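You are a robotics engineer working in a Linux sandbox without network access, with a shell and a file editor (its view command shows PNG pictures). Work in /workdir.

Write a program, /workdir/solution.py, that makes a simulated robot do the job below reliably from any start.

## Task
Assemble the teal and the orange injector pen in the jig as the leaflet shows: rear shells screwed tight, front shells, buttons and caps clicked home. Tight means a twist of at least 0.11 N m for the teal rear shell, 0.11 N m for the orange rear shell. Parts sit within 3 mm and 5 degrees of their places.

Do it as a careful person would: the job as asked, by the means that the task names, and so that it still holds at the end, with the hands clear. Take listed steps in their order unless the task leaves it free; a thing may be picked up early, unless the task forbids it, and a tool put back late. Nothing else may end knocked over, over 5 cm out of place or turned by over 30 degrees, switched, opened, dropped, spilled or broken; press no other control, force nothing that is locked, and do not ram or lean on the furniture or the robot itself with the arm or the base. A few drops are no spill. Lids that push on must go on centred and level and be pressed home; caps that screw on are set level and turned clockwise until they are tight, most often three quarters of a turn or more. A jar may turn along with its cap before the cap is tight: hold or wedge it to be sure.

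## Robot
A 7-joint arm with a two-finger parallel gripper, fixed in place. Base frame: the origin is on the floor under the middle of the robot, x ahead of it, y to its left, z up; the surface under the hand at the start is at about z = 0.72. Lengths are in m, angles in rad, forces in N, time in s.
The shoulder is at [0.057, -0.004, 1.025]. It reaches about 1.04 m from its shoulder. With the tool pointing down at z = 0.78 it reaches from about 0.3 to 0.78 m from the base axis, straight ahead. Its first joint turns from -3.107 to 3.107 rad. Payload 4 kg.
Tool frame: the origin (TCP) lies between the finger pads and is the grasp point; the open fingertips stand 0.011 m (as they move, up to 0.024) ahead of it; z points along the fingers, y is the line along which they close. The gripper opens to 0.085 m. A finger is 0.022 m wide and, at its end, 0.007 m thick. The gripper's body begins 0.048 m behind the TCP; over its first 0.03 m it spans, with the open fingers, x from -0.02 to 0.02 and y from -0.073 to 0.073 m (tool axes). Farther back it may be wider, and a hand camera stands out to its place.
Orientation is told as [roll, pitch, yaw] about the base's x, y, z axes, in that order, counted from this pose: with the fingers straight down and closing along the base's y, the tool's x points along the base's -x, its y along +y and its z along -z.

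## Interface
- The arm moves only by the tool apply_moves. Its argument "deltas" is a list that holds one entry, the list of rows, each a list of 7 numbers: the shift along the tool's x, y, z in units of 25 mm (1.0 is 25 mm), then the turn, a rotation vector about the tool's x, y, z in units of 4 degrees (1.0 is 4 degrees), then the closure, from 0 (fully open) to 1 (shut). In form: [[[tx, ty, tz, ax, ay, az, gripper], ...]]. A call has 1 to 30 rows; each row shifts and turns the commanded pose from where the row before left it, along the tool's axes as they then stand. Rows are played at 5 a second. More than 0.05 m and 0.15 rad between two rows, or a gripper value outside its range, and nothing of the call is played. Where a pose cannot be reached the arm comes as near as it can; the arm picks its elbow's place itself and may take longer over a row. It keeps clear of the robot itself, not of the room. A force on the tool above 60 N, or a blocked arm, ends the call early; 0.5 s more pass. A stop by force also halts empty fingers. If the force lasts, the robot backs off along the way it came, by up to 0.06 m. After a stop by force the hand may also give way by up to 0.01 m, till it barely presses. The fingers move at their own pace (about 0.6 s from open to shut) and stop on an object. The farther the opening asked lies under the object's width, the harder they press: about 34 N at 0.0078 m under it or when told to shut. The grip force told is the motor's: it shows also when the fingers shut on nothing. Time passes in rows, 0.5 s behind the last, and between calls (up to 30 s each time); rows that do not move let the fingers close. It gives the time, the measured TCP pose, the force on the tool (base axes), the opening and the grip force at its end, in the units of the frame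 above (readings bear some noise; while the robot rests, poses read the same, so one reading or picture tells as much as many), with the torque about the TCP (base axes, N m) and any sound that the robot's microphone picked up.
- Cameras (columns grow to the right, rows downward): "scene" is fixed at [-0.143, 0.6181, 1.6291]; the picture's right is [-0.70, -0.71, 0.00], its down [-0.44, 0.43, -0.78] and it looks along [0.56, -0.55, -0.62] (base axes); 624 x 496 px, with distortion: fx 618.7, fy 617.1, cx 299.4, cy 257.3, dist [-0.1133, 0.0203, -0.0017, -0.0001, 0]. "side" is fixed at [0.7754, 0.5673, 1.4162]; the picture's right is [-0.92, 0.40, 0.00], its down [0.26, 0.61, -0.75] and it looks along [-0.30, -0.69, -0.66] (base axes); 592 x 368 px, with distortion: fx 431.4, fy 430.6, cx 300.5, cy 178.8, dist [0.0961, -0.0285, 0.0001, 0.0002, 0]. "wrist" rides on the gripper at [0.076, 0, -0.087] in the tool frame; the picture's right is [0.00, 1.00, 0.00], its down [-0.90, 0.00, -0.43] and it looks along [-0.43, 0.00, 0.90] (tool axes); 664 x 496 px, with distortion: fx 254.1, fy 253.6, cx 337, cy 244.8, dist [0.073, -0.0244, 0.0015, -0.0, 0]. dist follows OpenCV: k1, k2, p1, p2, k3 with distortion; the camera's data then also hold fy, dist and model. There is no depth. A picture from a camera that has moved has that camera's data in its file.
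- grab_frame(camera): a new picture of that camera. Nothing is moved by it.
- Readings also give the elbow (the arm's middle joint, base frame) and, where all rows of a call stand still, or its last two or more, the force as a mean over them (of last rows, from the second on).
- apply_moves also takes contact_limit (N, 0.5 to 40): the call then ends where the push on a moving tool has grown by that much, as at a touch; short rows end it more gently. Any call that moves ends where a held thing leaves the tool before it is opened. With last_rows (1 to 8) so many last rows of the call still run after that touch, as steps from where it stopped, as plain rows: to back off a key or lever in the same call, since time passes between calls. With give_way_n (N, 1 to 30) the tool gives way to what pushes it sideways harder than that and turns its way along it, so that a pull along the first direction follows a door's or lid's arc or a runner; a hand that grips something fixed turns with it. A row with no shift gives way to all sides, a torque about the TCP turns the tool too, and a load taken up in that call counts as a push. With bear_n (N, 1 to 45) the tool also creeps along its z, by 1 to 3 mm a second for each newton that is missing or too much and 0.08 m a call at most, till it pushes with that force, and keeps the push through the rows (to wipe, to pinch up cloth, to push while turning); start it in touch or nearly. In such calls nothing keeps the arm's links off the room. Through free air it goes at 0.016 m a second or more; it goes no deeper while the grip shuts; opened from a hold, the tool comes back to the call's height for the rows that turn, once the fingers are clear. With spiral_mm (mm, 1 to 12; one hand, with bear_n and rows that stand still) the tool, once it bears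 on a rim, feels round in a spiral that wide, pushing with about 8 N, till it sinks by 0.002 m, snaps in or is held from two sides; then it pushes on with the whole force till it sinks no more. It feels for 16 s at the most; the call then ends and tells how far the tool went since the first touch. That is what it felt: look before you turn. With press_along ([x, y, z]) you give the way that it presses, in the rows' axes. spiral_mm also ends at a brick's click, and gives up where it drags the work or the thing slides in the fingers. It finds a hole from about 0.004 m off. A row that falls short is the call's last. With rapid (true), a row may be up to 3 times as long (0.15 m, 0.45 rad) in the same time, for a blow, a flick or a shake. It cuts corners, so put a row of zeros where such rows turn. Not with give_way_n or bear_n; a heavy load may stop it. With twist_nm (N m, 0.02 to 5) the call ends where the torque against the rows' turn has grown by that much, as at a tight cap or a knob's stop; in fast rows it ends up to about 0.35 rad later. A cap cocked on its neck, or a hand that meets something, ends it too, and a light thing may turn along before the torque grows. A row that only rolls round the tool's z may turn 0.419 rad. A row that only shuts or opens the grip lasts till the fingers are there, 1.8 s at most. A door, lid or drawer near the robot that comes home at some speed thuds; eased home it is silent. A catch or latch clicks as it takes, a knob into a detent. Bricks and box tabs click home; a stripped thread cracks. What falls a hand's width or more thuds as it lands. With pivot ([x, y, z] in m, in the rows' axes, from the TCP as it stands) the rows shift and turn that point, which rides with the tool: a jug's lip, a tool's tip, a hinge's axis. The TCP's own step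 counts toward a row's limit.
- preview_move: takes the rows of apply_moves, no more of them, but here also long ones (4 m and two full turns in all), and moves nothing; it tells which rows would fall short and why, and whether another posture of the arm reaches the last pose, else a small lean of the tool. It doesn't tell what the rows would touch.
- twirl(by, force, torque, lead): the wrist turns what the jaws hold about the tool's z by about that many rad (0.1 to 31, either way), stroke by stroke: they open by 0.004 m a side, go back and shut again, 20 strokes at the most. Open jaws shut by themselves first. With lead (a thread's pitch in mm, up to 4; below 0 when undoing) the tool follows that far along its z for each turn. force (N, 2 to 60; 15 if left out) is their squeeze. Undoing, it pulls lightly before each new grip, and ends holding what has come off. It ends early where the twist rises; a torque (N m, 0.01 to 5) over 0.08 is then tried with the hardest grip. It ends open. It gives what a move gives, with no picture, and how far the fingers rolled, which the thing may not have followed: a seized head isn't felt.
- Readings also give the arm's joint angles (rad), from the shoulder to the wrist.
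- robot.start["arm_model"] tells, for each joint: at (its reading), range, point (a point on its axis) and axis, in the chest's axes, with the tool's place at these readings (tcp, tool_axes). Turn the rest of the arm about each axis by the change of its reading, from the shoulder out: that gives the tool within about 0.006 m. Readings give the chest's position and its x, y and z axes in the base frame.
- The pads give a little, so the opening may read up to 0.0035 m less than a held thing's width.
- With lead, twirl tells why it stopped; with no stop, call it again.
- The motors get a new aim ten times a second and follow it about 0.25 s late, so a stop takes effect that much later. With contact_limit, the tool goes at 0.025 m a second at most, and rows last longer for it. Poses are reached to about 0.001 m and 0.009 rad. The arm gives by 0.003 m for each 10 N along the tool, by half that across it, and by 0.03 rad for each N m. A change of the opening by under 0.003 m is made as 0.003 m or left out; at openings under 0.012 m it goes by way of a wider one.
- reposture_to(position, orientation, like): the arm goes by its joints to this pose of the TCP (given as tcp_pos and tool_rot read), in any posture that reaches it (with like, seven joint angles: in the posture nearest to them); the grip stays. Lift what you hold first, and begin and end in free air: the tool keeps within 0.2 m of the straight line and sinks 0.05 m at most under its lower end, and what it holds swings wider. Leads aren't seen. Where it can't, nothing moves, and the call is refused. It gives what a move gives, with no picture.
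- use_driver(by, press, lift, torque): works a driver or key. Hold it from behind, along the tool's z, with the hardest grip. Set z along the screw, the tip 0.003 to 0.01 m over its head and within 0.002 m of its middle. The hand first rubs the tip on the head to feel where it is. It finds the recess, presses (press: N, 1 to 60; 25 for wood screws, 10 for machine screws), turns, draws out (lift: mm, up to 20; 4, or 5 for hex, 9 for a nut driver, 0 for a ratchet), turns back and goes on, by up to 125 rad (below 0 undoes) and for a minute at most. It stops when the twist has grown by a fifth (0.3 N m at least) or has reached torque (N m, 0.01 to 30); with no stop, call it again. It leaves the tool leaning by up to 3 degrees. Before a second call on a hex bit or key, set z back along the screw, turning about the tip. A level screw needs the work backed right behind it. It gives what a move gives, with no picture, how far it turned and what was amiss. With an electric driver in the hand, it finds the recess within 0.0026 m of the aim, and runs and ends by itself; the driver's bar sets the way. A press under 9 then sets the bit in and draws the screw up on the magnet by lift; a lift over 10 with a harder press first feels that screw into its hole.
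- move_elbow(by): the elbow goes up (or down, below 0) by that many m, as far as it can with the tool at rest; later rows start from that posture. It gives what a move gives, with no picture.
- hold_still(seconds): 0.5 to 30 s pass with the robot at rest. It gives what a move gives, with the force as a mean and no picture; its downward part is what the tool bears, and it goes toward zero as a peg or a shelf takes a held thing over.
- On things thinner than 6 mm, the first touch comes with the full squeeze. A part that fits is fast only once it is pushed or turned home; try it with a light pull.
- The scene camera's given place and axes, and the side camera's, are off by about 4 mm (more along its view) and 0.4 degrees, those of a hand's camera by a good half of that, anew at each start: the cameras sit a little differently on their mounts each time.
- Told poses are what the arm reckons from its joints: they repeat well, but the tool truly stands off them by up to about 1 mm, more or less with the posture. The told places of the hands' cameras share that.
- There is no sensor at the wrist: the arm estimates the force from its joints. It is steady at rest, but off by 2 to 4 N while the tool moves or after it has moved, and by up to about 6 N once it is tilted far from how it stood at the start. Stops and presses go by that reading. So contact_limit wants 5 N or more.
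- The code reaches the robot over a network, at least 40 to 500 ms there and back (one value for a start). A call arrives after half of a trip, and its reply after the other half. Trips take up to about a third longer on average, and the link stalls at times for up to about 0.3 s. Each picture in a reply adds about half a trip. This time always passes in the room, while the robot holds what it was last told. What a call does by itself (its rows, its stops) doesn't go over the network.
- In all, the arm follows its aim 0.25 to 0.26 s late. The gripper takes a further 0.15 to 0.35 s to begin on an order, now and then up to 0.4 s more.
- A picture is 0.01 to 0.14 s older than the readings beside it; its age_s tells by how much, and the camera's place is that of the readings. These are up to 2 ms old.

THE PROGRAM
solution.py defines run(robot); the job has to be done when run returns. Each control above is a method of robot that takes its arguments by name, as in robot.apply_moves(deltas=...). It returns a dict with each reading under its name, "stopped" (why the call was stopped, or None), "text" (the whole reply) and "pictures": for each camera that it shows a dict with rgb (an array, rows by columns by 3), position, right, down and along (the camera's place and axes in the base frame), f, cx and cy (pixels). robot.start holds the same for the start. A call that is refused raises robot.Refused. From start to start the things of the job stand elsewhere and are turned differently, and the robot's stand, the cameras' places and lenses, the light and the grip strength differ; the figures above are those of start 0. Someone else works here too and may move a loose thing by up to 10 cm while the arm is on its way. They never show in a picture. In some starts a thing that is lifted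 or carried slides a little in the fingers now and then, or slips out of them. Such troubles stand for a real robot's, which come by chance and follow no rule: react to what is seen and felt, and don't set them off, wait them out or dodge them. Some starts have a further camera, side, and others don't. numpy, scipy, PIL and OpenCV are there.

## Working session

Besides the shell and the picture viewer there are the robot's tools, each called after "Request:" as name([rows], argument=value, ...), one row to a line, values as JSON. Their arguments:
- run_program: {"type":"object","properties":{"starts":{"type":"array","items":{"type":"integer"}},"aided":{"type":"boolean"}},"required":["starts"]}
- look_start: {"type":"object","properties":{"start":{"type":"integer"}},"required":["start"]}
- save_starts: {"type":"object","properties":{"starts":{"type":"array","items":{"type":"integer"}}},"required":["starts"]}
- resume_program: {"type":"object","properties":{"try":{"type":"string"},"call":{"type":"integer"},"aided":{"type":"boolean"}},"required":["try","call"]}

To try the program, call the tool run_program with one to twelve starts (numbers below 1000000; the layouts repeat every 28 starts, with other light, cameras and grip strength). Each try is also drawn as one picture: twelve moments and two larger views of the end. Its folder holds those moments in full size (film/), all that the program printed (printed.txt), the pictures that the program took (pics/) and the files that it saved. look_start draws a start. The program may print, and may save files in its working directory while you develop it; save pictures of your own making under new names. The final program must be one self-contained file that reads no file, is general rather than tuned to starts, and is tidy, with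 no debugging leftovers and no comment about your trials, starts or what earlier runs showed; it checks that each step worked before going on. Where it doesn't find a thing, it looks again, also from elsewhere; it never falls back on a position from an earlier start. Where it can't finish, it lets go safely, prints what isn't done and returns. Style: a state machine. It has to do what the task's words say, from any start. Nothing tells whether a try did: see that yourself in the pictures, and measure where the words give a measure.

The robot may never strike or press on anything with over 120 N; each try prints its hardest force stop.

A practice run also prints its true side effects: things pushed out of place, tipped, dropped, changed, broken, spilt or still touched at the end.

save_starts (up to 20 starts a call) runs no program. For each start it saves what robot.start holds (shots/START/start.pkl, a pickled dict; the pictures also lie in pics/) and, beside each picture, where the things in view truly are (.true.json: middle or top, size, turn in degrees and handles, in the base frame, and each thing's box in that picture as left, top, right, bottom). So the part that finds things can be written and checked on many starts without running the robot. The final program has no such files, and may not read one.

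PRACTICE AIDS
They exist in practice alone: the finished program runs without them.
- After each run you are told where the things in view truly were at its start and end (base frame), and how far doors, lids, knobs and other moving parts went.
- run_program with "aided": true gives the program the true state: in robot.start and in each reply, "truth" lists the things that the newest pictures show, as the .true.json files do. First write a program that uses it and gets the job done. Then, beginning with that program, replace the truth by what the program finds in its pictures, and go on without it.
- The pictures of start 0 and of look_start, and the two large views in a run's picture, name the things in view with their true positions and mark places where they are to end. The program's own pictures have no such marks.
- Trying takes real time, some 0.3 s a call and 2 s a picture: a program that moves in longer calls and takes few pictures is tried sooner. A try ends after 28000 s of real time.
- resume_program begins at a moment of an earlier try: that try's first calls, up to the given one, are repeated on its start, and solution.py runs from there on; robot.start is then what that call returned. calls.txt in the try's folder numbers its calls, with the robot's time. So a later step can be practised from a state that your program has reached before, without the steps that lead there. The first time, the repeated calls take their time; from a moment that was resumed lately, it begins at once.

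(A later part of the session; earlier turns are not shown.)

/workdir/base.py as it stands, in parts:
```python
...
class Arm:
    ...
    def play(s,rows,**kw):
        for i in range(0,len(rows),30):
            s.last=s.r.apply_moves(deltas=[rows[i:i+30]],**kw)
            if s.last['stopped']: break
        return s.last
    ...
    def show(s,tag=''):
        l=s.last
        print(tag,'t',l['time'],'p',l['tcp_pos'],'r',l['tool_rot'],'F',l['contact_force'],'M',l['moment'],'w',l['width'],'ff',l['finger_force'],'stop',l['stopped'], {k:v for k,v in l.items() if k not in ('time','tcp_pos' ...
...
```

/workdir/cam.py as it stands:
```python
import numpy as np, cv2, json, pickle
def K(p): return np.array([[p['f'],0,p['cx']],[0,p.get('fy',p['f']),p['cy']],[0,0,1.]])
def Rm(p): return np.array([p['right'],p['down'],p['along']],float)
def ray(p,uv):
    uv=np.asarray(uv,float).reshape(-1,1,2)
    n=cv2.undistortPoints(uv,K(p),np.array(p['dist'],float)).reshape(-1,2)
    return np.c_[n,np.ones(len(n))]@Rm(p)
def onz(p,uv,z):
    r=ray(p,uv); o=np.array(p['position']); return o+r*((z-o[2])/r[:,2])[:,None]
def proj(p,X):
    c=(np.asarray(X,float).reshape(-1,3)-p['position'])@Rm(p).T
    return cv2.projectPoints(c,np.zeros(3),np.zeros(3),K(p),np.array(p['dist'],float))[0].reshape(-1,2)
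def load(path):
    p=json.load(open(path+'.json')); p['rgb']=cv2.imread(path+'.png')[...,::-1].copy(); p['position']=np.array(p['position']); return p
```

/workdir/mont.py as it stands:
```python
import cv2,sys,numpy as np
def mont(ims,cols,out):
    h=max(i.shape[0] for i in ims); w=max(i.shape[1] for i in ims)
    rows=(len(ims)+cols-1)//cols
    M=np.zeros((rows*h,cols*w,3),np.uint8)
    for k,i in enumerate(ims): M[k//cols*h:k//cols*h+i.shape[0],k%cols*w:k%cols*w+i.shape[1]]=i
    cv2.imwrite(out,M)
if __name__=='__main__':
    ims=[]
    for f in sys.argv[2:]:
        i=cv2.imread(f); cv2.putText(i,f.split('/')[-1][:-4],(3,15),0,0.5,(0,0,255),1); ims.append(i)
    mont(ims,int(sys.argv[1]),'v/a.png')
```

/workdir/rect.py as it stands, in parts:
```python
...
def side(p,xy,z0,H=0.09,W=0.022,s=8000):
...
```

```bash
cd /workdir; cat runs/009_start2/printed.txt | grep . | grep -v '^time\|^tcp\|^tool\|^chest' | tail -22 | cut -c1-420; grep -m1 "^in err" runs/009_start2/printed.txt; grep -i "sound\|click" runs/009_start2/printed.txt | cut -c1-400; ls runs/009_start2/pics/*.png | xargs -n1 basename | sed 's/.png//' | tr '\n' ' '
```

```text
   truth [([0.675, 0.09, 0.888], 0)]
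   truth [([0.567, 0.18, 0.743], 0)]
teal safety cap fit [-0.7  0.1  0. ] 0.57
at err [-0.4  0.4 -0.5] t 354.9 p [0.5669, 0.1805, 0.7605] r [0.002, 0.0, -3.14] F [1.3, 0.2, 1.5] M [0.35, 0.04, 0.1] w 0.0515 ff 0.1 stop None {} []
teal safety cap fit [-1.4  0.2  0. ] 0.64
grip t 356.2 p [0.567, 0.1804, 0.7607] r [0.002, 0.0, -3.14] F [1.3, 0.4, 1.2] M [0.39, 0.06, 0.1] w 0.0288 ff 37.2 stop None {'mean force': [1.21, 0.3, 1.35]} []
   truth [([0.568, 0.181, 0.922], 1)]
over err [-0.3 -0.4 -0.4] t 360.5 p [0.6751, 0.0899, 0.9286] r [0.002, -0.002, -3.14] F [1.3, 1.1, 0.4] M [-0.03, 0.2, 0.19] w 0.0288 ff 37.9 stop None {} []
   truth [([0.676, 0.09, 0.911], 1)]
in err [0.2 0.5 9.8] t 362.5 p [0.6756, 0.0908, 0.9088] r [-0.003, 0.002, -3.141] F [-0.1, 1.1, 1.2] M [0.33, 0.25, 0.28] w 0.0288 ff 37.3 stop stopped in row 1: the force on the tool changed by as much as was asked; the commanded pose now lies on the row's line, as far along as the tool got {'heard': 'snap', 'stopped in row 1': "the force on the tool changed by as much as was asked; the commanded pose now lies on th
   bottom z 0.8798
   truth [([0.676, 0.091, 0.892], 1)]
click err [ 2.1  0.1 13.4] t 364.7 p [0.6777, 0.0909, 0.9082] r [-0.002, 0.014, -3.142] F [-0.6, 0.2, 15.9] M [0.35, 0.06, 0.22] w 0.0288 ff 36.8 stop None {} []
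   bottom z 0.8792
   truth [([0.678, 0.091, 0.891], 1)]
open t 366.4 p [0.6776, 0.0908, 0.9074] r [-0.002, 0.012, -3.142] F [1.5, 1.0, 0.6] M [0.0, 0.16, 0.03] w 0.0428 ff 0.1 stop None {'mean force': [0.87, 1.21, 1.05]} []
up err [ 0.  -0.3  1.2] t 367.5 p [0.6756, 0.0905, 0.936] r [0.001, 0.0, -3.142] F [0.9, 0.2, -1.1] M [0.2, 0.11, 0.28] w 0.0428 ff 0.0 stop None {} []
   truth [([0.675, 0.09, 0.892], 0)]
G t 372.8 p [0.6032, 0.2917, 1.1118] r [-0.002, 0.0, 2.71] F [1.4, 1.2, 0.1] M [-0.02, -0.01, 0.32] w 0.0851 ff 0.1 stop None {'mean force': [1.33, 1.36, 1.05]} []
G t 374.4 p [0.6033, 0.2917, 1.1114] r [0.0, 0.0, 2.71] F [1.5, 1.1, 0.3] M [-0.01, 0.04, 0.31] w 0.0453 ff 0.0 stop None {'mean force': [1.52, 1.2, 0.25]} []
G t 375.8 p [0.6033, 0.2917, 1.1114] r [0.0, 0.0, 2.71] F [1.6, 1.3, 0.3] M [-0.04, 0.05, 0.33] w 0.0103 ff 0.1 stop None {'mean force': [1.54, 1.2, 0.22]} []
G t 379.3 p [0.6031, 0.2916, 1.1109] r [0.002, -0.002, -1.996] F [2.1, -0.4, 0.2] M [0.27, 0.18, 0.05] w 0.0103 ff 0.1 stop None {} []
in err [-0.7 -0.1 16.3] t 36.8 p [0.6746, 0.0902, 0.7873] r [0.003, -0.003, 3.14] F [0.1, 0.5, 0.8] M [0.1, 0.14, 0.08] w 0.0283 ff 42.8 stop stopped in row 1: the force on the tool changed by as much as was asked; the commanded pose now lies on the row's line, as far along as the tool got {'stopped in row 1': "the force on the tool changed by as much as was asked; the commanded pose now lies on the row's line, as far along as the tool got"} []
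click err [ 0.5 -0.2 13.1] t 59.8 p [0.6764, 0.0903, 0.7985] r [0.002, 0.004, 3.138] F [-6.1, -0.8, 20.2] M [-0.06, 0.26, 0.1] w 0.0288 ff 43.5 stop None {} []
click err [ 1.4  0.3 13.8] t 345.5 p [0.6778, 0.0908, 0.9065] r [0.0, 0.018, -3.14] F [0.0, 0.1, 17.7] M [-0.05, 0.31, 0.24] w 0.0207 ff 35.1 stop None {} []
click err [ 2.1  0.1 13.4] t 364.7 p [0.6777, 0.0909, 0.9082] r [-0.002, 0.014, -3.142] F [-0.6, 0.2, 15.9] M [0.35, 0.06, 0.22] w 0.0288 ff 36.8 stop None {} []
000_scene 000_side 000_wrist 004_wrist 007_wrist 009_wrist 012_wrist 016_wrist 020_wrist 023_wrist 027_wrist 029_wrist 033_wrist 034_scene 039_wrist 042_wrist 046_wrist 049_wrist 052_wrist 054_wrist 058_wrist 059_scene 064_wrist 067_wrist 070_wrist 074_wrist 077_wrist 080_wrist 081_scene 086_wrist 089_wrist 093_wrist 097_wrist 099_wrist 102_wrist 103_scene 107_wrist 111_wrist 114_wrist 118_wrist 120_wrist 123_wrist 124_scene 128_wrist 132_wrist 135_wrist 139_wrist 141_wrist 144_wrist 147_wrist 150_wrist 153_wrist 154_scene 158_wrist 161_wrist 164_wrist 167_wrist 170_wrist 172_wrist 175_wrist 176_scene 180_wrist 183_wrist 186_wrist 189_wrist 191_wrist 193_wrist 197_wrist 198_scene 201_side 202_scene 203_wrist 205_side 206_scene 207_wrist 209_side 210_scene 211_wrist 213_side 214_scene 
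```

View /workdir/runs/009_start2/film.png

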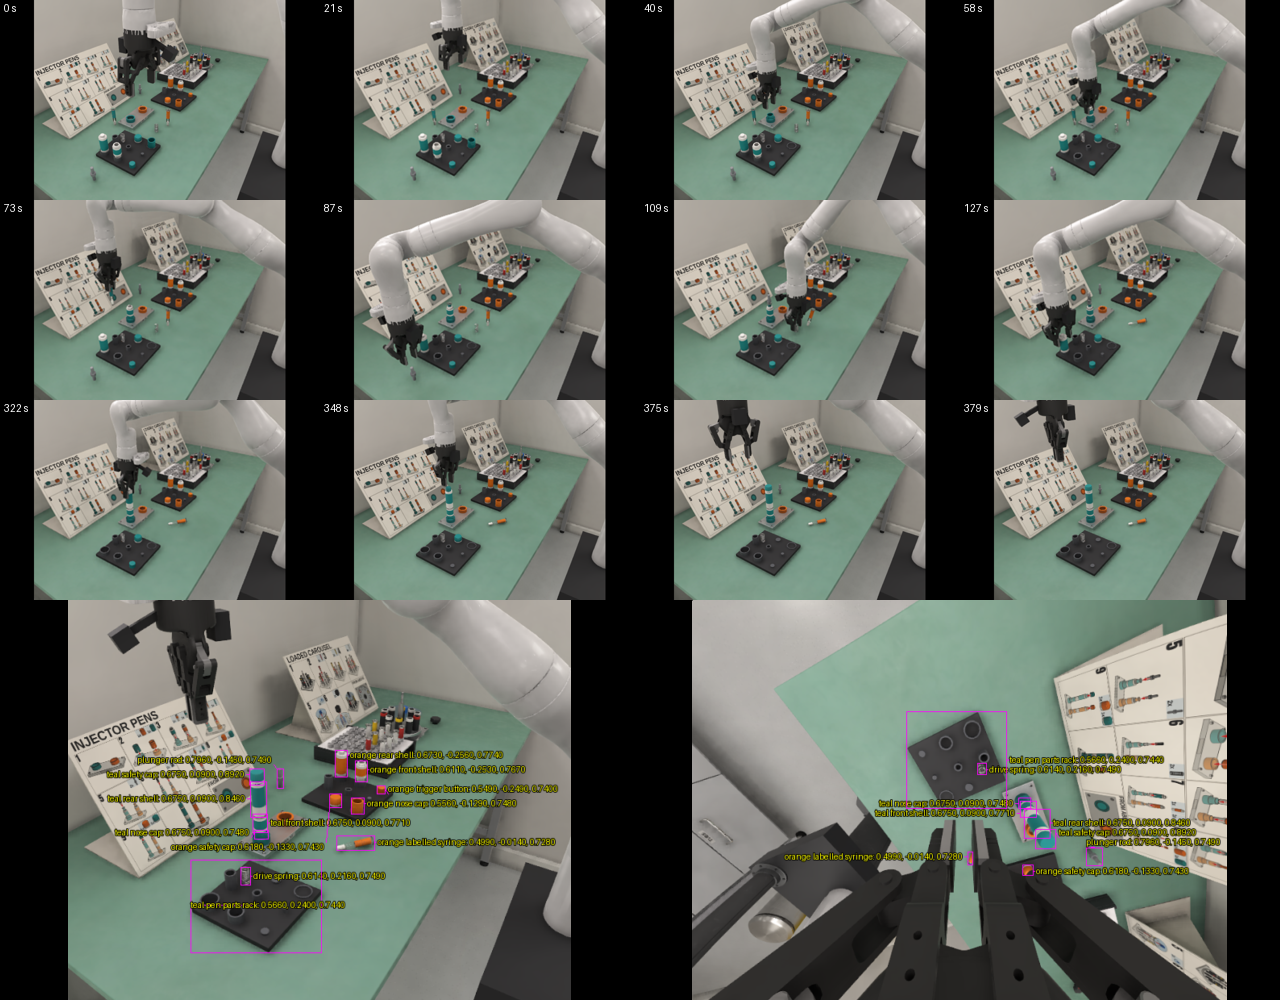

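```bash
cd /workdir; grep -o "^[a-z]* .* t [0-9.]* \|'heard': '[^']*'" runs/009_start2/printed.txt | grep -B1 heard; cat > t3.py <<'E'
from rect import *
L=lambda n:load(f'runs/009_start2/pics/{n}')
mont([side(L(n),(0.675,0.0903),0.732,0.17,0.025,5000) for n in ('058_wrist','080_wrist','123_wrist','153_wrist','175_wrist','198_scene')],6,'v/a.png')
mont([cv2.imread(f'runs/009_start2/pics/{n}_wrist.png')[150:420,220:460] for n in ('020','023','027','042','046','049','067','070','074','089','093','097','111','114','118','132','135','139','141','161','164','167','183','186')],6,'v/b.png')
E
python3 t3.py
```

```text
click err [ 0.5 -0.2 13.1] t 59.8 
'heard': 'snap'
--
in err [1.2 0.2 9.7] t 343.3 
'heard': 'snap'
--
in err [0.2 0.5 9.8] t 362.5 
'heard': 'snap'
```

View /workdir/v/a.png

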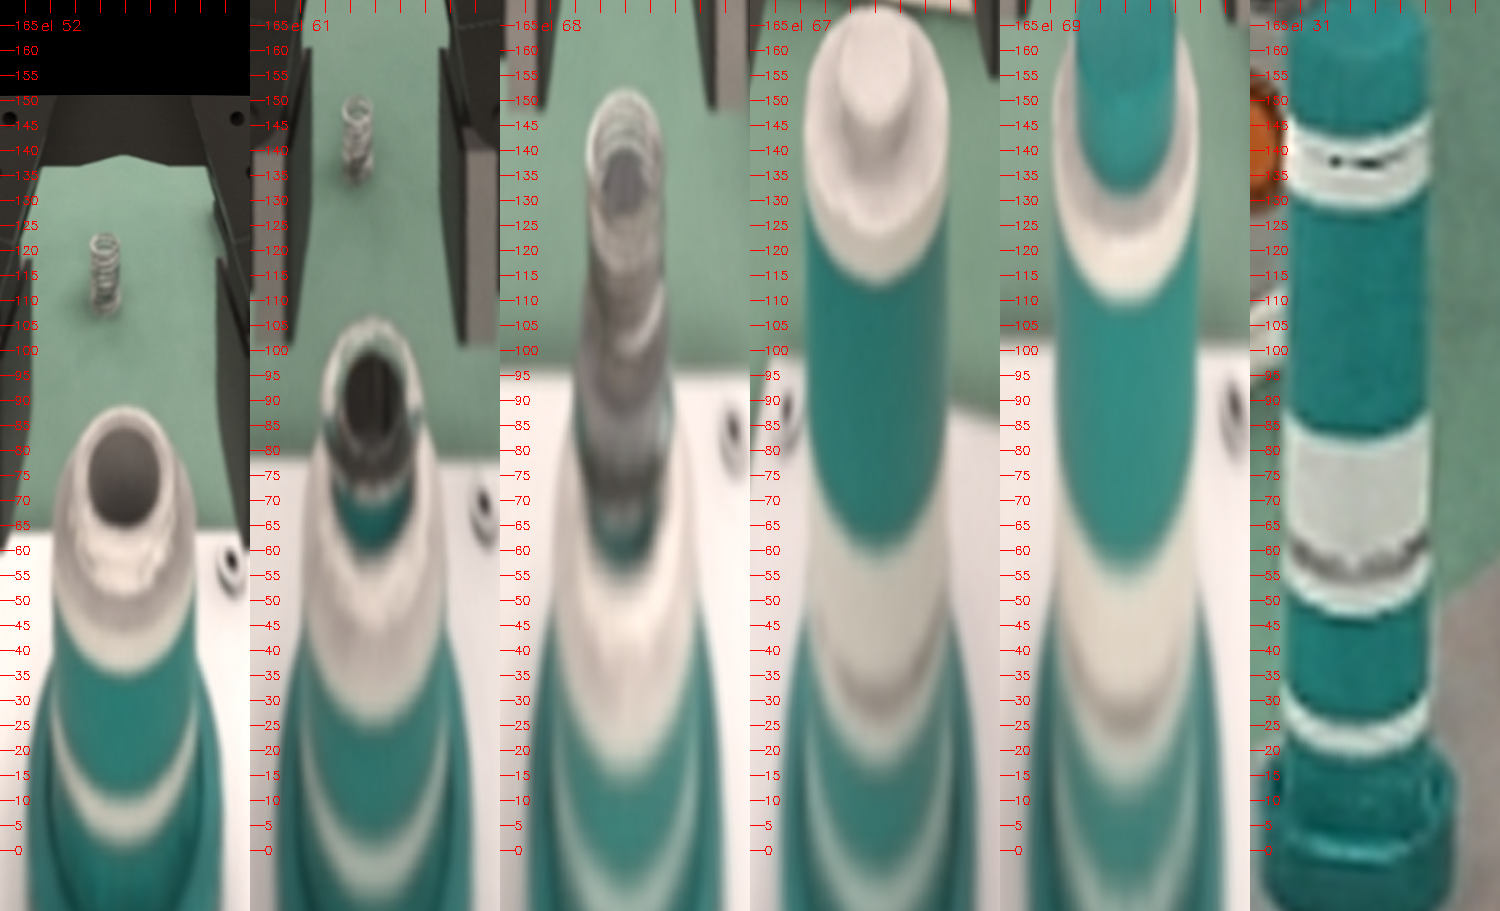

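View /workdir/v/b.png

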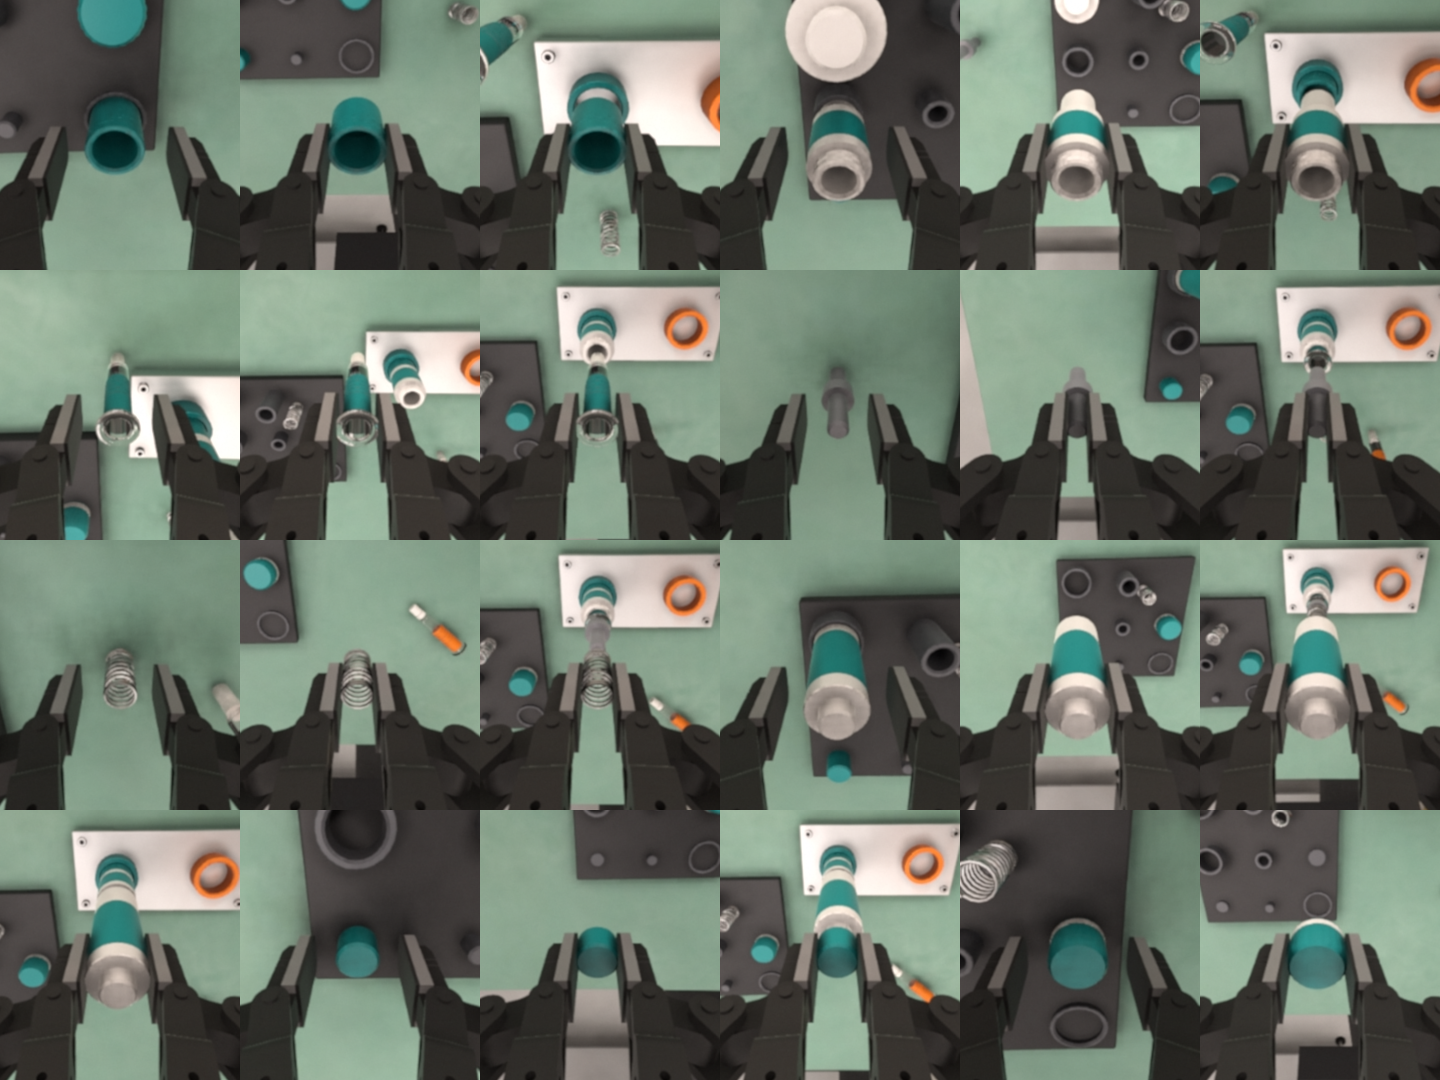

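```bash
cd /workdir
grep -n twirl runs/009_start2/calls.txt; sed -n 122,128p runs/009_start2/calls.txt
cat > exp2.py <<'E'
def run(robot):
    a=Arm(robot); a.g=1-0.020/0.085
    def tr():
        r=robot.grab_frame(camera='scene')
        print('   ',[(t['name'][5:9],t['centre'][2],t['yaw'],t['tilt']) for t in r['truth'] if t['name'].startswith('teal') and abs(t['centre'][0]-0.675)<0.01])
    print(robot.start['text']); tr()
    for k in range(3):
        for i in range(4):
            a.play([[0,0,0,0,0,3.,a.g]]*5,bear_n=10,twist_nm=0.3); a.show('turn')
            if i%2: tr()
        a.play([[0,0,0,0,0,0,0.5]]); a.show('open')
        a.play([[0,0,0,0,0,-6.,0.5]]*10); a.play([[0,0,0,0,0,0,a.g]]); a.show('shut'); tr()
    print('\n'*3000)
E
cat base.py exp2.py > solution.py
```

```text
122:122 201.6 s twirl
124:124 261.8 s twirl
126:126 322.5 s twirl
122 201.6 s twirl
123 201.7 s grab_frame
124 261.8 s twirl
125 262.0 s grab_frame
126 322.5 s twirl
127 322.7 s grab_frame
128 323.5 s apply_moves
```

```bash
cd /workdir; sed -i 's/range(4)/range(3)/; s/0,0,0,0,0,3.,a.g/0,0,0,0,0,2.5,a.g/; s/if i%2: tr()/tr()/; s/-6.,0.5\]\]\*10/-3.75,0.5]]*10/' exp2.py; cat base.py exp2.py > solution.py
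```

```text
(no output)
```

Request:
resume_program(try="runs/009_start2", call=120, aided=true)

```text
start 2: the program ran to its end; ended at 177 s after 31 calls; force stops 0; side effects: teal rear is still touched; picture: runs/010_start2/film.png
truly, at the start (base frame, m): teal nose cap middle [0.506, 0.18, 0.748], turned -89.0 degrees; teal labelled syringe middle [0.724, 0.14, 0.761], turned 161.0 degrees; plunger rod middle [0.579, 0.407, 0.749], turned -108.0 degrees; drive spring middle [0.614, 0.216, 0.749], turned 135.0 degrees; orange nose cap middle [0.556, -0.129, 0.748], turned -93.0 degrees; orange labelled syringe middle [0.528, 0.02, 0.761], turned -115.0 degrees; plunger rod middle [0.796, -0.145, 0.749], turned -135.0 degrees; drive spring middle [0.548, 0.08, 0.737], turned 81.0 degrees; teal front shell middle [0.566, 0.3, 0.767], turned -89.0 degrees; teal rear shell middle [0.628, 0.301, 0.774], turned -89.0 degrees; teal trigger button middle [0.504, 0.3, 0.74], turned -89.0 degrees; teal safety cap middle [0.568, 0.18, 0.743], turned -89.0 degrees; orange front shell middle [0.611, -0.253, 0.767], turned -93.0 degrees; orange rear shell middle [0.673, -0.256, 0.774], turned -93.0 degrees; orange trigger button middle [0.549, -0.249, 0.74], turned -93.0 degrees; orange safety cap middle [0.618, -0.133, 0.743], turned -93.0 degrees
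truly, at the end (base frame, m): teal nose cap middle [0.675, 0.091, 0.748], turned -107.0 degrees; teal labelled syringe middle [0.675, 0.09, 0.78], turned 135.0 degrees; plunger rod middle [0.675, 0.09, 0.832], turned -136.0 degrees; drive spring middle [0.614, 0.216, 0.749], turned 135.0 degrees; orange nose cap middle [0.556, -0.129, 0.748], turned -93.0 degrees; orange labelled syringe middle [0.499, -0.014, 0.728], turned -54.0 degrees; plunger rod middle [0.796, -0.145, 0.749], turned -135.0 degrees; drive spring middle [0.675, 0.09, 0.853], turned 51.0 degrees; teal front shell middle [0.675, 0.09, 0.771], turned -115.0 degrees; teal rear shell middle [0.675, 0.09, 0.844], turned -179.0 degrees; teal trigger button middle [0.504, 0.3, 0.74], turned -89.0 degrees; teal safety cap middle [0.568, 0.18, 0.743], turned -89.0 degrees; orange front shell middle [0.611, -0.253, 0.767], turned -93.0 degrees; orange rear shell middle [0.673, -0.256, 0.774], turned -93.0 degrees; orange trigger button middle [0.549, -0.249, 0.74], turned -93.0 degrees; orange safety cap middle [0.618, -0.133, 0.743], turned -93.0 degrees
```

```bash
cd /workdir; cat $(ls -d runs/* | tail -1)/printed.txt | grep . | cut -c1-260 | sed 's/stop None {} \[\]//; s/stop None {.mean force.*//' | head -150
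```

```text
time: 138.4
tcp_pos: [0.6758, 0.0899, 0.8781]
tool_rot: [0.004, -0.002, 3.138]
contact_force: [0.5, 0.5, 0.4]
moment: [0.15, 0.09, 0.27]
width: 0.0288
finger_force: 44.5
joint angles: [0.061, 0.899, -0.197, 1.011, 0.166, 1.248, -0.241]
elbow: [0.388, 0.014, 1.2871]
joints allow a turn about the tool's z of: [3.142, -3.665]
chest position: [0.0001, 0.0, 1.0248]
chest axes: [[1.0, 0.0, 0.0], [0.0, 1.0, 0.0], [0.0, 0.0, 1.0]]
stopped in row 3: the force on the tool changed by as much as was asked; the commanded pose now lies on the row's line, as far along as the tool got
    [('nose', 0.748, -81.0, 0), ('labe', 0.78, 162.0, 0), ('fron', 0.771, -89.0, 0), ('rear', 0.846, -89.0, 0)]
turn t 140.4 p [0.6751, 0.0903, 0.8779] r [0.002, 0.0, 2.267] F [0.1, -0.2, 9.0] M [0.06, 0.31, 0.25] w 0.0288 ff 44.5 
    [('nose', 0.748, -86.0, 0), ('labe', 0.78, 156.0, 0), ('fron', 0.771, -95.0, 0), ('rear', 0.846, -139.0, 0)]
turn t 142.3 p [0.6753, 0.09, 0.8776] r [0.002, -0.002, 1.394] F [-0.3, -0.8, 10.7] M [0.32, 0.4, 0.08] w 0.0288 ff 44.1 
    [('nose', 0.748, -88.0, 0), ('labe', 0.78, 154.0, 0), ('fron', 0.771, -97.0, 0), ('rear', 0.846, 171.0, 0)]
turn t 145.3 p [0.6759, 0.0912, 0.8772] r [-0.002, 0.003, 0.52] F [-0.1, 0.5, 9.6] M [-0.09, 0.25, 0.21] w 0.0288 ff 43.6 
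    [('nose', 0.748, -91.0, 0), ('labe', 0.78, 151.0, 0), ('fron', 0.771, -100.0, 0), ('rear', 0.845, 121.0, 0)]
open t 147.0 p [0.6752, 0.0909, 0.8774] r [0.0, 0.002, 0.519] F [0.7, 0.3, 0.0] M [0.08, -0.06, 0.2] w 0.0428 ff 0.0 
shut t 151.0 p [0.6755, 0.0901, 0.8709] r [0.005, -0.001, 3.138] F [0.7, 1.2, 1.4] M [-0.02, 0.09, 0.22] w 0.0288 ff 36.2 
    [('nose', 0.748, -91.0, 0), ('labe', 0.78, 151.0, 0), ('fron', 0.771, -100.0, 0), ('rear', 0.846, 121.0, 0)]
turn t 153.0 p [0.6755, 0.0904, 0.8704] r [0.0, 0.0, 2.27] F [-0.4, -0.1, 9.8] M [0.04, 0.47, 0.11] w 0.0288 ff 36.4 
    [('nose', 0.748, -94.0, 0), ('labe', 0.78, 148.0, 0), ('fron', 0.771, -103.0, 0), ('rear', 0.845, 71.0, 0)]
turn t 156.0 p [0.676, 0.0904, 0.8701] r [0.004, 0.0, 1.389] F [0.6, 0.8, 11.1] M [-0.05, 0.49, 0.06] w 0.0288 ff 36.6 
    [('nose', 0.748, -97.0, 0), ('labe', 0.78, 146.0, 0), ('fron', 0.771, -105.0, 0), ('rear', 0.845, 21.0, 0)]
turn t 158.5 p [0.676, 0.0905, 0.8699] r [0.002, 0.002, 0.52] F [-0.5, 0.3, 9.4] M [0.02, 0.46, 0.26] w 0.0288 ff 36.4 
    [('nose', 0.748, -99.0, 0), ('labe', 0.78, 143.0, 0), ('fron', 0.771, -107.0, 0), ('rear', 0.845, -29.0, 0)]
open t 160.1 p [0.6758, 0.0904, 0.8701] r [0.002, 0.004, 0.52] F [1.3, 0.6, -0.6] M [0.05, 0.22, 0.21] w 0.0428 ff 0.1 
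shut t 165.0 p [0.6751, 0.0905, 0.8628] r [0.007, -0.002, 3.136] F [1.0, 0.2, 0.4] M [0.12, 0.13, 0.14] w 0.0288 ff 44.4 
    [('nose', 0.748, -99.0, 0), ('labe', 0.78, 143.0, 0), ('fron', 0.771, -107.0, 0), ('rear', 0.845, -29.0, 0)]
turn t 167.0 p [0.6757, 0.0902, 0.8621] r [0.003, 0.0, 2.264] F [0.1, 0.0, 10.8] M [-0.01, 0.38, 0.3] w 0.0288 ff 44.0 
    [('nose', 0.748, -104.0, 0), ('labe', 0.78, 139.0, 0), ('fron', 0.771, -112.0, 0), ('rear', 0.844, -79.0, 0)]
turn t 168.9 p [0.6756, 0.0905, 0.8619] r [0.002, 0.004, 1.393] F [-0.3, -0.5, 9.6] M [-0.06, 0.4, 0.14] w 0.0288 ff 44.5 
    [('nose', 0.748, -105.0, 0), ('labe', 0.78, 137.0, 0), ('fron', 0.771, -114.0, 0), ('rear', 0.844, -129.0, 0)]
turn t 170.8 p [0.6753, 0.0903, 0.8616] r [0.0, 0.0, 0.52] F [-0.6, -0.1, 8.8] M [-0.02, 0.13, 0.19] w 0.0288 ff 44.4 
    [('nose', 0.748, -107.0, 0), ('labe', 0.78, 136.0, 0), ('fron', 0.771, -115.0, 0), ('rear', 0.844, -179.0, 0)]
open t 172.7 p [0.6752, 0.0904, 0.8619] r [0.002, 0.002, 0.52] F [0.5, 0.6, -0.8] M [0.08, -0.02, 0.19] w 0.0428 ff 0.1 
shut t 176.8 p [0.6752, 0.09, 0.8545] r [0.003, -0.005, 3.138] F [0.7, 0.8, 0.7] M [0.02, 0.28, 0.26] w 0.0288 ff 36.0 
    [('nose', 0.748, -107.0, 0), ('labe', 0.78, 135.0, 0), ('fron', 0.771, -115.0, 0), ('rear', 0.844, -179.0, 0)]
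```

```bash
cd /workdir
cat > exp2.py <<'E'
def run(robot):
    a=Arm(robot); G=1-0.020/0.085; a.g=G
    def tr():
        r=robot.grab_frame(camera='scene')
        print('   ',[(t['name'][5:9],t['centre'][2],t['yaw']) for t in r['truth'] if t['name'][:7] in ('teal fr','teal re') ])
    def sh(tag):
        l=a.last; print(tag,l['time'],l['tcp_pos'],l['tool_rot'],'j7',l['joint angles'][6],'F',l['contact_force'],'M',l['moment'][2],l['width'],l['finger_force'],l.get('heard'),(l['stopped'] or '')[:90])
    def roll(ang,per=0.4,dz=0,**kw):
        n=int(np.ceil(abs(ang)/per)); a.play([[0,0,dz/n/0.025,0,0,np.degrees(ang/n)/4,a.g]]*n,**kw)
    def dz(d): a.play([[0,0,d/0.025,0,0,0,a.g],[0,0,0,0,0,0,a.g]])
    def grip(g): a.g=g; a.play([[0,0,0,0,0,0,g]])
    for k in range(3):
        grip(0.5); roll(a.last['joint angles'][6]-2.7); sh('back'); grip(G); dz(0.008); sh('press')
        roll(5.4,dz=0.0017,twist_nm=0.1); sh('turn'); tr(); dz(-0.008); sh('relieve')
    grip(0.5); roll(a.last['joint angles'][6]-2.7); sh('back'); grip(G); dz(0.016); sh('press')
    for i in range(16):
        roll(0.33,per=0.11,dz=0.0001,twist_nm=0.15); sh('turn'); tr()
        print('      ',[robot.apply_moves(deltas=[[[0,0,0,0,0,0,G]]])['moment'][2] for j in range(4)])
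    print('\n'*3000)
E
cat base.py exp2.py > solution.py
```

```text
(no output)
```

Request:
resume_program(try="runs/009_start2", call=120, aided=true)

```text
start 2: the program ran to its end; ended at 236 s after 121 calls; force stops 0; side effects: teal rear is still touched; picture: runs/011_start2/film.png
truly, at the start (base frame, m): teal nose cap middle [0.506, 0.18, 0.748], turned -89.0 degrees; teal labelled syringe middle [0.724, 0.14, 0.761], turned 161.0 degrees; plunger rod middle [0.579, 0.407, 0.749], turned -108.0 degrees; drive spring middle [0.614, 0.216, 0.749], turned 135.0 degrees; orange nose cap middle [0.556, -0.129, 0.748], turned -93.0 degrees; orange labelled syringe middle [0.528, 0.02, 0.761], turned -115.0 degrees; plunger rod middle [0.796, -0.145, 0.749], turned -135.0 degrees; drive spring middle [0.548, 0.08, 0.737], turned 81.0 degrees; teal front shell middle [0.566, 0.3, 0.767], turned -89.0 degrees; teal rear shell middle [0.628, 0.301, 0.774], turned -89.0 degrees; teal trigger button middle [0.504, 0.3, 0.74], turned -89.0 degrees; teal safety cap middle [0.568, 0.18, 0.743], turned -89.0 degrees; orange front shell middle [0.611, -0.253, 0.767], turned -93.0 degrees; orange rear shell middle [0.673, -0.256, 0.774], turned -93.0 degrees; orange trigger button middle [0.549, -0.249, 0.74], turned -93.0 degrees; orange safety cap middle [0.618, -0.133, 0.743], turned -93.0 degrees
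truly, at the end (base frame, m): teal nose cap middle [0.676, 0.09, 0.748], turned -93.0 degrees; teal labelled syringe middle [0.676, 0.089, 0.78], turned 150.0 degrees; plunger rod middle [0.677, 0.088, 0.832], turned -122.0 degrees; drive spring middle [0.614, 0.216, 0.749], turned 135.0 degrees; orange nose cap middle [0.556, -0.129, 0.748], turned -93.0 degrees; orange labelled syringe middle [0.499, -0.014, 0.728], turned -54.0 degrees; plunger rod middle [0.796, -0.145, 0.749], turned -135.0 degrees; drive spring middle [0.678, 0.088, 0.853], turned 65.0 degrees; teal front shell middle [0.676, 0.09, 0.771], turned -101.0 degrees; teal rear shell middle [0.677, 0.088, 0.845], turned -94.0 degrees; teal trigger button middle [0.504, 0.3, 0.74], turned -89.0 degrees; teal safety cap middle [0.568, 0.18, 0.743], turned -89.0 degrees; orange front shell middle [0.611, -0.253, 0.767], turned -93.0 degrees; orange rear shell middle [0.673, -0.256, 0.774], turned -93.0 degrees; orange trigger button middle [0.549, -0.249, 0.74], turned -93.0 degrees; orange safety cap middle [0.618, -0.133, 0.743], turned -93.0 degrees
```

```bash
cd /workdir; cat $(ls -d runs/* | tail -1)/printed.txt | grep . | cut -c1-260 | head -150
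```

```text
back 142.9 [0.6747, 0.0903, 0.8775] [0.002, 0.0, -0.197] j7 2.347 F [-0.5, 0.4, -0.1] M 0.16 0.0428 0.1 None 
press 145.0 [0.6751, 0.0905, 0.8777] [0.0, 0.0, -0.199] j7 2.347 F [-1.2, 0.1, 11.6] M 0.14 0.0283 35.2 None 
turn 146.9 [0.6756, 0.0899, 0.8781] [-0.004, 0.001, -1.133] j7 1.702 F [0.1, -0.1, -0.1] M 0.31 0.0283 34.9 None stopped in row 3: the torque grew by the amount asked; the commanded pose is now the measu
    [('fron', 0.771, -89.0), ('rear', 0.846, -143.0)]
relieve 147.9 [0.6763, 0.0905, 0.8844] [-0.006, 0.0, -1.133] j7 1.702 F [0.5, -1.1, -2.6] M 0.02 0.0283 35.6 None 
back 150.3 [0.6759, 0.0907, 0.8855] [-0.002, -0.001, -0.14] j7 2.398 F [0.3, 0.2, -0.4] M 0.22 0.0423 0.1 None 
press 152.4 [0.6764, 0.0906, 0.8848] [-0.002, -0.001, -0.14] j7 2.402 F [-0.5, 0.0, 9.7] M 0.0 0.0283 35.8 None 
turn 153.3 [0.6769, 0.0903, 0.8852] [-0.002, 0.004, -0.225] j7 2.344 F [0.6, 0.6, 0.2] M 0.16 0.0283 35.2 None stopped in row 2: the torque grew by the amount asked; the commanded pose is now the measu
    [('fron', 0.771, -80.0), ('rear', 0.846, -145.0)]
relieve 154.4 [0.6765, 0.0905, 0.8926] [-0.004, 0.002, -0.227] j7 2.347 F [0.4, 0.6, -2.7] M -0.11 0.0283 35.4 None 
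back 156.4 [0.6769, 0.0907, 0.8923] [0.0, 0.0, 0.129] j7 2.618 F [0.8, 0.5, -1.4] M 0.22 0.0423 0.1 None 
press 159.5 [0.6772, 0.0907, 0.8918] [-0.002, 0.0, 0.127] j7 2.616 F [-0.1, 0.4, 8.4] M 0.07 0.0288 43.8 None 
turn 160.3 [0.6768, 0.0908, 0.8921] [0.0, -0.002, 0.086] j7 2.574 F [0.7, 0.5, -1.1] M 0.24 0.0288 44.4 None stopped in row 1: the torque grew by the amount asked; the commanded pose is now the measu
    [('fron', 0.771, -74.0), ('rear', 0.846, -150.0)]
relieve 161.3 [0.6769, 0.0912, 0.8995] [-0.002, -0.002, 0.086] j7 2.581 F [0.9, 0.2, -3.2] M -0.04 0.0288 44.2 None 
back 163.4 [0.6773, 0.0906, 0.8997] [-0.002, -0.004, 0.201] j7 2.695 F [0.4, 0.6, -0.6] M 0.04 0.0428 0.1 None 
press 165.5 [0.6785, 0.0912, 0.8992] [-0.005, -0.01, 0.201] j7 2.69 F [-1.4, -1.1, 21.4] M 0.2 0.0281 35.2 None 
turn 166.7 [0.6789, 0.0899, 0.8989] [-0.004, -0.011, -0.126] j7 2.384 F [-0.7, -0.8, 19.5] M 0.28 0.0281 35.5 None 
    [('fron', 0.771, -76.0), ('rear', 0.845, -171.0)]
       [0.27, 0.28, 0.27, 0.27]
turn 170.9 [0.6779, 0.0898, 0.8988] [-0.005, -0.017, -0.456] j7 2.058 F [-0.2, -0.8, 18.8] M 0.15 0.0281 36.0 None 
    [('fron', 0.771, -77.0), ('rear', 0.845, 170.0)]
       [0.13, 0.13, 0.14, 0.14]
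turn 175.2 [0.6776, 0.0899, 0.8987] [-0.005, -0.014, -0.783] j7 1.745 F [-1.3, -0.9, 20.3] M 0.23 0.0281 35.3 None 
    [('fron', 0.771, -77.0), ('rear', 0.845, 152.0)]
       [0.16, 0.16, 0.17, 0.17]
turn 179.4 [0.6777, 0.0901, 0.8985] [-0.002, -0.007, -1.119] j7 1.436 F [-2.5, -1.5, 19.9] M 0.24 0.0281 35.2 None 
    [('fron', 0.771, -78.0), ('rear', 0.845, 132.0)]
       [0.25, 0.24, 0.25, 0.23]
turn 183.8 [0.6776, 0.0909, 0.8984] [0.003, -0.003, -1.447] j7 1.129 F [-2.5, -1.5, 21.0] M 0.25 0.0281 35.7 None 
    [('fron', 0.771, -79.0), ('rear', 0.845, 114.0)]
       [0.21, 0.22, 0.21, 0.21]
turn 188.1 [0.6778, 0.0909, 0.8982] [0.009, 0.002, -1.77] j7 0.819 F [-1.6, -0.3, 19.8] M 0.16 0.0281 35.5 None 
    [('fron', 0.771, -80.0), ('rear', 0.845, 95.0)]
       [0.14, 0.15, 0.15, 0.14]
turn 192.4 [0.6784, 0.0916, 0.8985] [0.012, 0.002, -2.1] j7 0.499 F [-0.6, -2.0, 20.2] M 0.18 0.0281 34.8 None 
    [('fron', 0.771, -81.0), ('rear', 0.845, 76.0)]
       [0.11, 0.12, 0.11, 0.1]
turn 197.2 [0.6791, 0.0905, 0.8981] [0.012, 0.008, -2.433] j7 0.194 F [-1.6, -0.4, 20.7] M 0.09 0.0281 35.8 None 
    [('fron', 0.771, -82.0), ('rear', 0.845, 57.0)]
       [0.17, 0.17, 0.16, 0.17]
turn 201.5 [0.6795, 0.09, 0.8983] [0.011, 0.012, -2.765] j7 -0.108 F [-0.6, -1.1, 19.3] M 0.25 0.0281 35.0 None 
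    [('fron', 0.771, -84.0), ('rear', 0.845, 38.0)]
       [0.25, 0.24, 0.23, 0.23]
turn 205.7 [0.6793, 0.0889, 0.898] [0.012, 0.018, -3.092] j7 -0.421 F [-0.8, -1.4, 19.2] M 0.15 0.0281 35.6 None 
    [('fron', 0.771, -85.0), ('rear', 0.845, 19.0)]
       [0.25, 0.27, 0.26, 0.24]
turn 210.0 [0.6792, 0.0882, 0.898] [0.009, 0.014, 2.859] j7 -0.716 F [-2.2, -1.4, 18.9] M 0.19 0.0281 35.6 None 
    [('fron', 0.771, -86.0), ('rear', 0.845, 0.0)]
       [0.16, 0.16, 0.17, 0.16]
turn 214.6 [0.6787, 0.0886, 0.8983] [0.009, 0.01, 2.531] j7 -1.007 F [0.5, 1.3, 1.7] M 0.2 0.0281 35.0 None stopped in row 3: the torque grew by the amount asked; the commanded pose is now the measu
    [('fron', 0.771, -86.0), ('rear', 0.845, -19.0)]
       [0.19, 0.18, 0.19, 0.2]
turn 218.9 [0.6787, 0.0879, 0.8982] [0.009, 0.011, 2.203] j7 -1.3 F [0.4, 1.5, 2.6] M 0.27 0.0281 35.0 None 
    [('fron', 0.771, -99.0), ('rear', 0.845, -38.0)]
       [0.27, 0.27, 0.26, 0.24]
turn 223.1 [0.6784, 0.0882, 0.8981] [0.014, 0.014, 1.873] j7 -1.595 F [-0.6, -0.6, 4.0] M 0.18 0.0281 35.0 None 
    [('fron', 0.771, -100.0), ('rear', 0.845, -57.0)]
       [0.19, 0.18, 0.18, 0.2]
turn 227.8 [0.6778, 0.0896, 0.8978] [0.007, 0.016, 1.544] j7 -1.902 F [-1.5, 0.7, 1.5] M 0.14 0.0281 35.0 None 
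    [('fron', 0.771, -101.0), ('rear', 0.845, -75.0)]
       [0.14, 0.13, 0.14, 0.13]
turn 232.5 [0.6782, 0.0896, 0.8978] [0.005, 0.01, 1.215] j7 -2.194 F [-2.1, 0.2, 0.7] M 0.05 0.0281 35.1 None 
    [('fron', 0.771, -101.0), ('rear', 0.845, -94.0)]
       [0.05, 0.06, 0.05, 0.05]
```

```bash
cd /workdir
cat > exp2.py <<'E'
def run(robot):
    a=Arm(robot); G=1-0.020/0.085; a.g=G
    def tr():
        r=robot.grab_frame(camera='scene')
        return [(t['centre'][2],t['yaw']) for t in r['truth'] if t['name'][:7] in ('teal fr','teal re') ]
    def sh(tag,*x):
        l=a.last; print(tag,l['time'],l['tcp_pos'],l['tool_rot'],'j7',l['joint angles'][6],'F',l['contact_force'],'M',l['moment'][2],l.get('heard',''),(l['stopped'] or '')[:60],*x)
    def roll(ang,per=0.4,dz=0,**kw):
        n=int(np.ceil(abs(ang)/per)); a.play([[0,0,dz/n/0.025,0,0,np.degrees(ang/n)/4,a.g]]*n,**kw)
    def dz(d): a.play([[0,0,d/0.025,0,0,0,a.g],[0,0,0,0,0,0,a.g]])
    def grip(g): a.g=g; a.play([[0,0,0,0,0,0,g]])
    for k in range(3):
        grip(0.5); roll(a.last['joint angles'][6]-2.5); sh('back'); grip(G); dz(0.008); sh('press')
        roll(5.2,dz=0.00165); sh('turn',tr()); dz(-0.008); sh('relieve')
    grip(0.5); roll(a.last['joint angles'][6]-2.5); sh('back'); grip(G); dz(0.02); sh('press')
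    for i in range(17):
        M=[]
        for j in range(3):
            roll(0.11,per=0.11); M.append(a.last['moment'][2])
        sh('turn',tr(),M)
        if a.last.get('heard'): print(a.last['text'])
    print('\n'*3000)
E
cat base.py exp2.py > solution.py
```

```text
(no output)
```

Request:
resume_program(try="runs/009_start2", call=120, aided=true)

```text
start 2: the program ran to its end; ended at 229 s after 93 calls; force stops 0; side effects: teal rear is still touched; picture: runs/012_start2/film.png
truly, at the start (base frame, m): teal nose cap middle [0.506, 0.18, 0.748], turned -89.0 degrees; teal labelled syringe middle [0.724, 0.14, 0.761], turned 161.0 degrees; plunger rod middle [0.579, 0.407, 0.749], turned -108.0 degrees; drive spring middle [0.614, 0.216, 0.749], turned 135.0 degrees; orange nose cap middle [0.556, -0.129, 0.748], turned -93.0 degrees; orange labelled syringe middle [0.528, 0.02, 0.761], turned -115.0 degrees; plunger rod middle [0.796, -0.145, 0.749], turned -135.0 degrees; drive spring middle [0.548, 0.08, 0.737], turned 81.0 degrees; teal front shell middle [0.566, 0.3, 0.767], turned -89.0 degrees; teal rear shell middle [0.628, 0.301, 0.774], turned -89.0 degrees; teal trigger button middle [0.504, 0.3, 0.74], turned -89.0 degrees; teal safety cap middle [0.568, 0.18, 0.743], turned -89.0 degrees; orange front shell middle [0.611, -0.253, 0.767], turned -93.0 degrees; orange rear shell middle [0.673, -0.256, 0.774], turned -93.0 degrees; orange trigger button middle [0.549, -0.249, 0.74], turned -93.0 degrees; orange safety cap middle [0.618, -0.133, 0.743], turned -93.0 degrees
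truly, at the end (base frame, m): teal nose cap middle [0.676, 0.091, 0.748], turned 144.0 degrees; teal labelled syringe middle [0.676, 0.091, 0.78], turned 26.0 degrees; plunger rod middle [0.677, 0.09, 0.832], turned 115.0 degrees; drive spring middle [0.614, 0.216, 0.749], turned 135.0 degrees; orange nose cap middle [0.556, -0.129, 0.748], turned -93.0 degrees; orange labelled syringe middle [0.499, -0.014, 0.728], turned -54.0 degrees; plunger rod middle [0.796, -0.145, 0.749], turned -135.0 degrees; drive spring middle [0.677, 0.09, 0.853], turned -58.0 degrees; teal front shell middle [0.676, 0.091, 0.771], turned 136.0 degrees; teal rear shell middle [0.677, 0.09, 0.84], turned 141.0 degrees; teal trigger button middle [0.504, 0.3, 0.74], turned -89.0 degrees; teal safety cap middle [0.568, 0.18, 0.743], turned -89.0 degrees; orange front shell middle [0.611, -0.253, 0.767], turned -93.0 degrees; orange rear shell middle [0.673, -0.256, 0.774], turned -93.0 degrees; orange trigger button middle [0.549, -0.249, 0.74], turned -93.0 degrees; orange safety cap middle [0.618, -0.133, 0.743], turned -93.0 degrees
```

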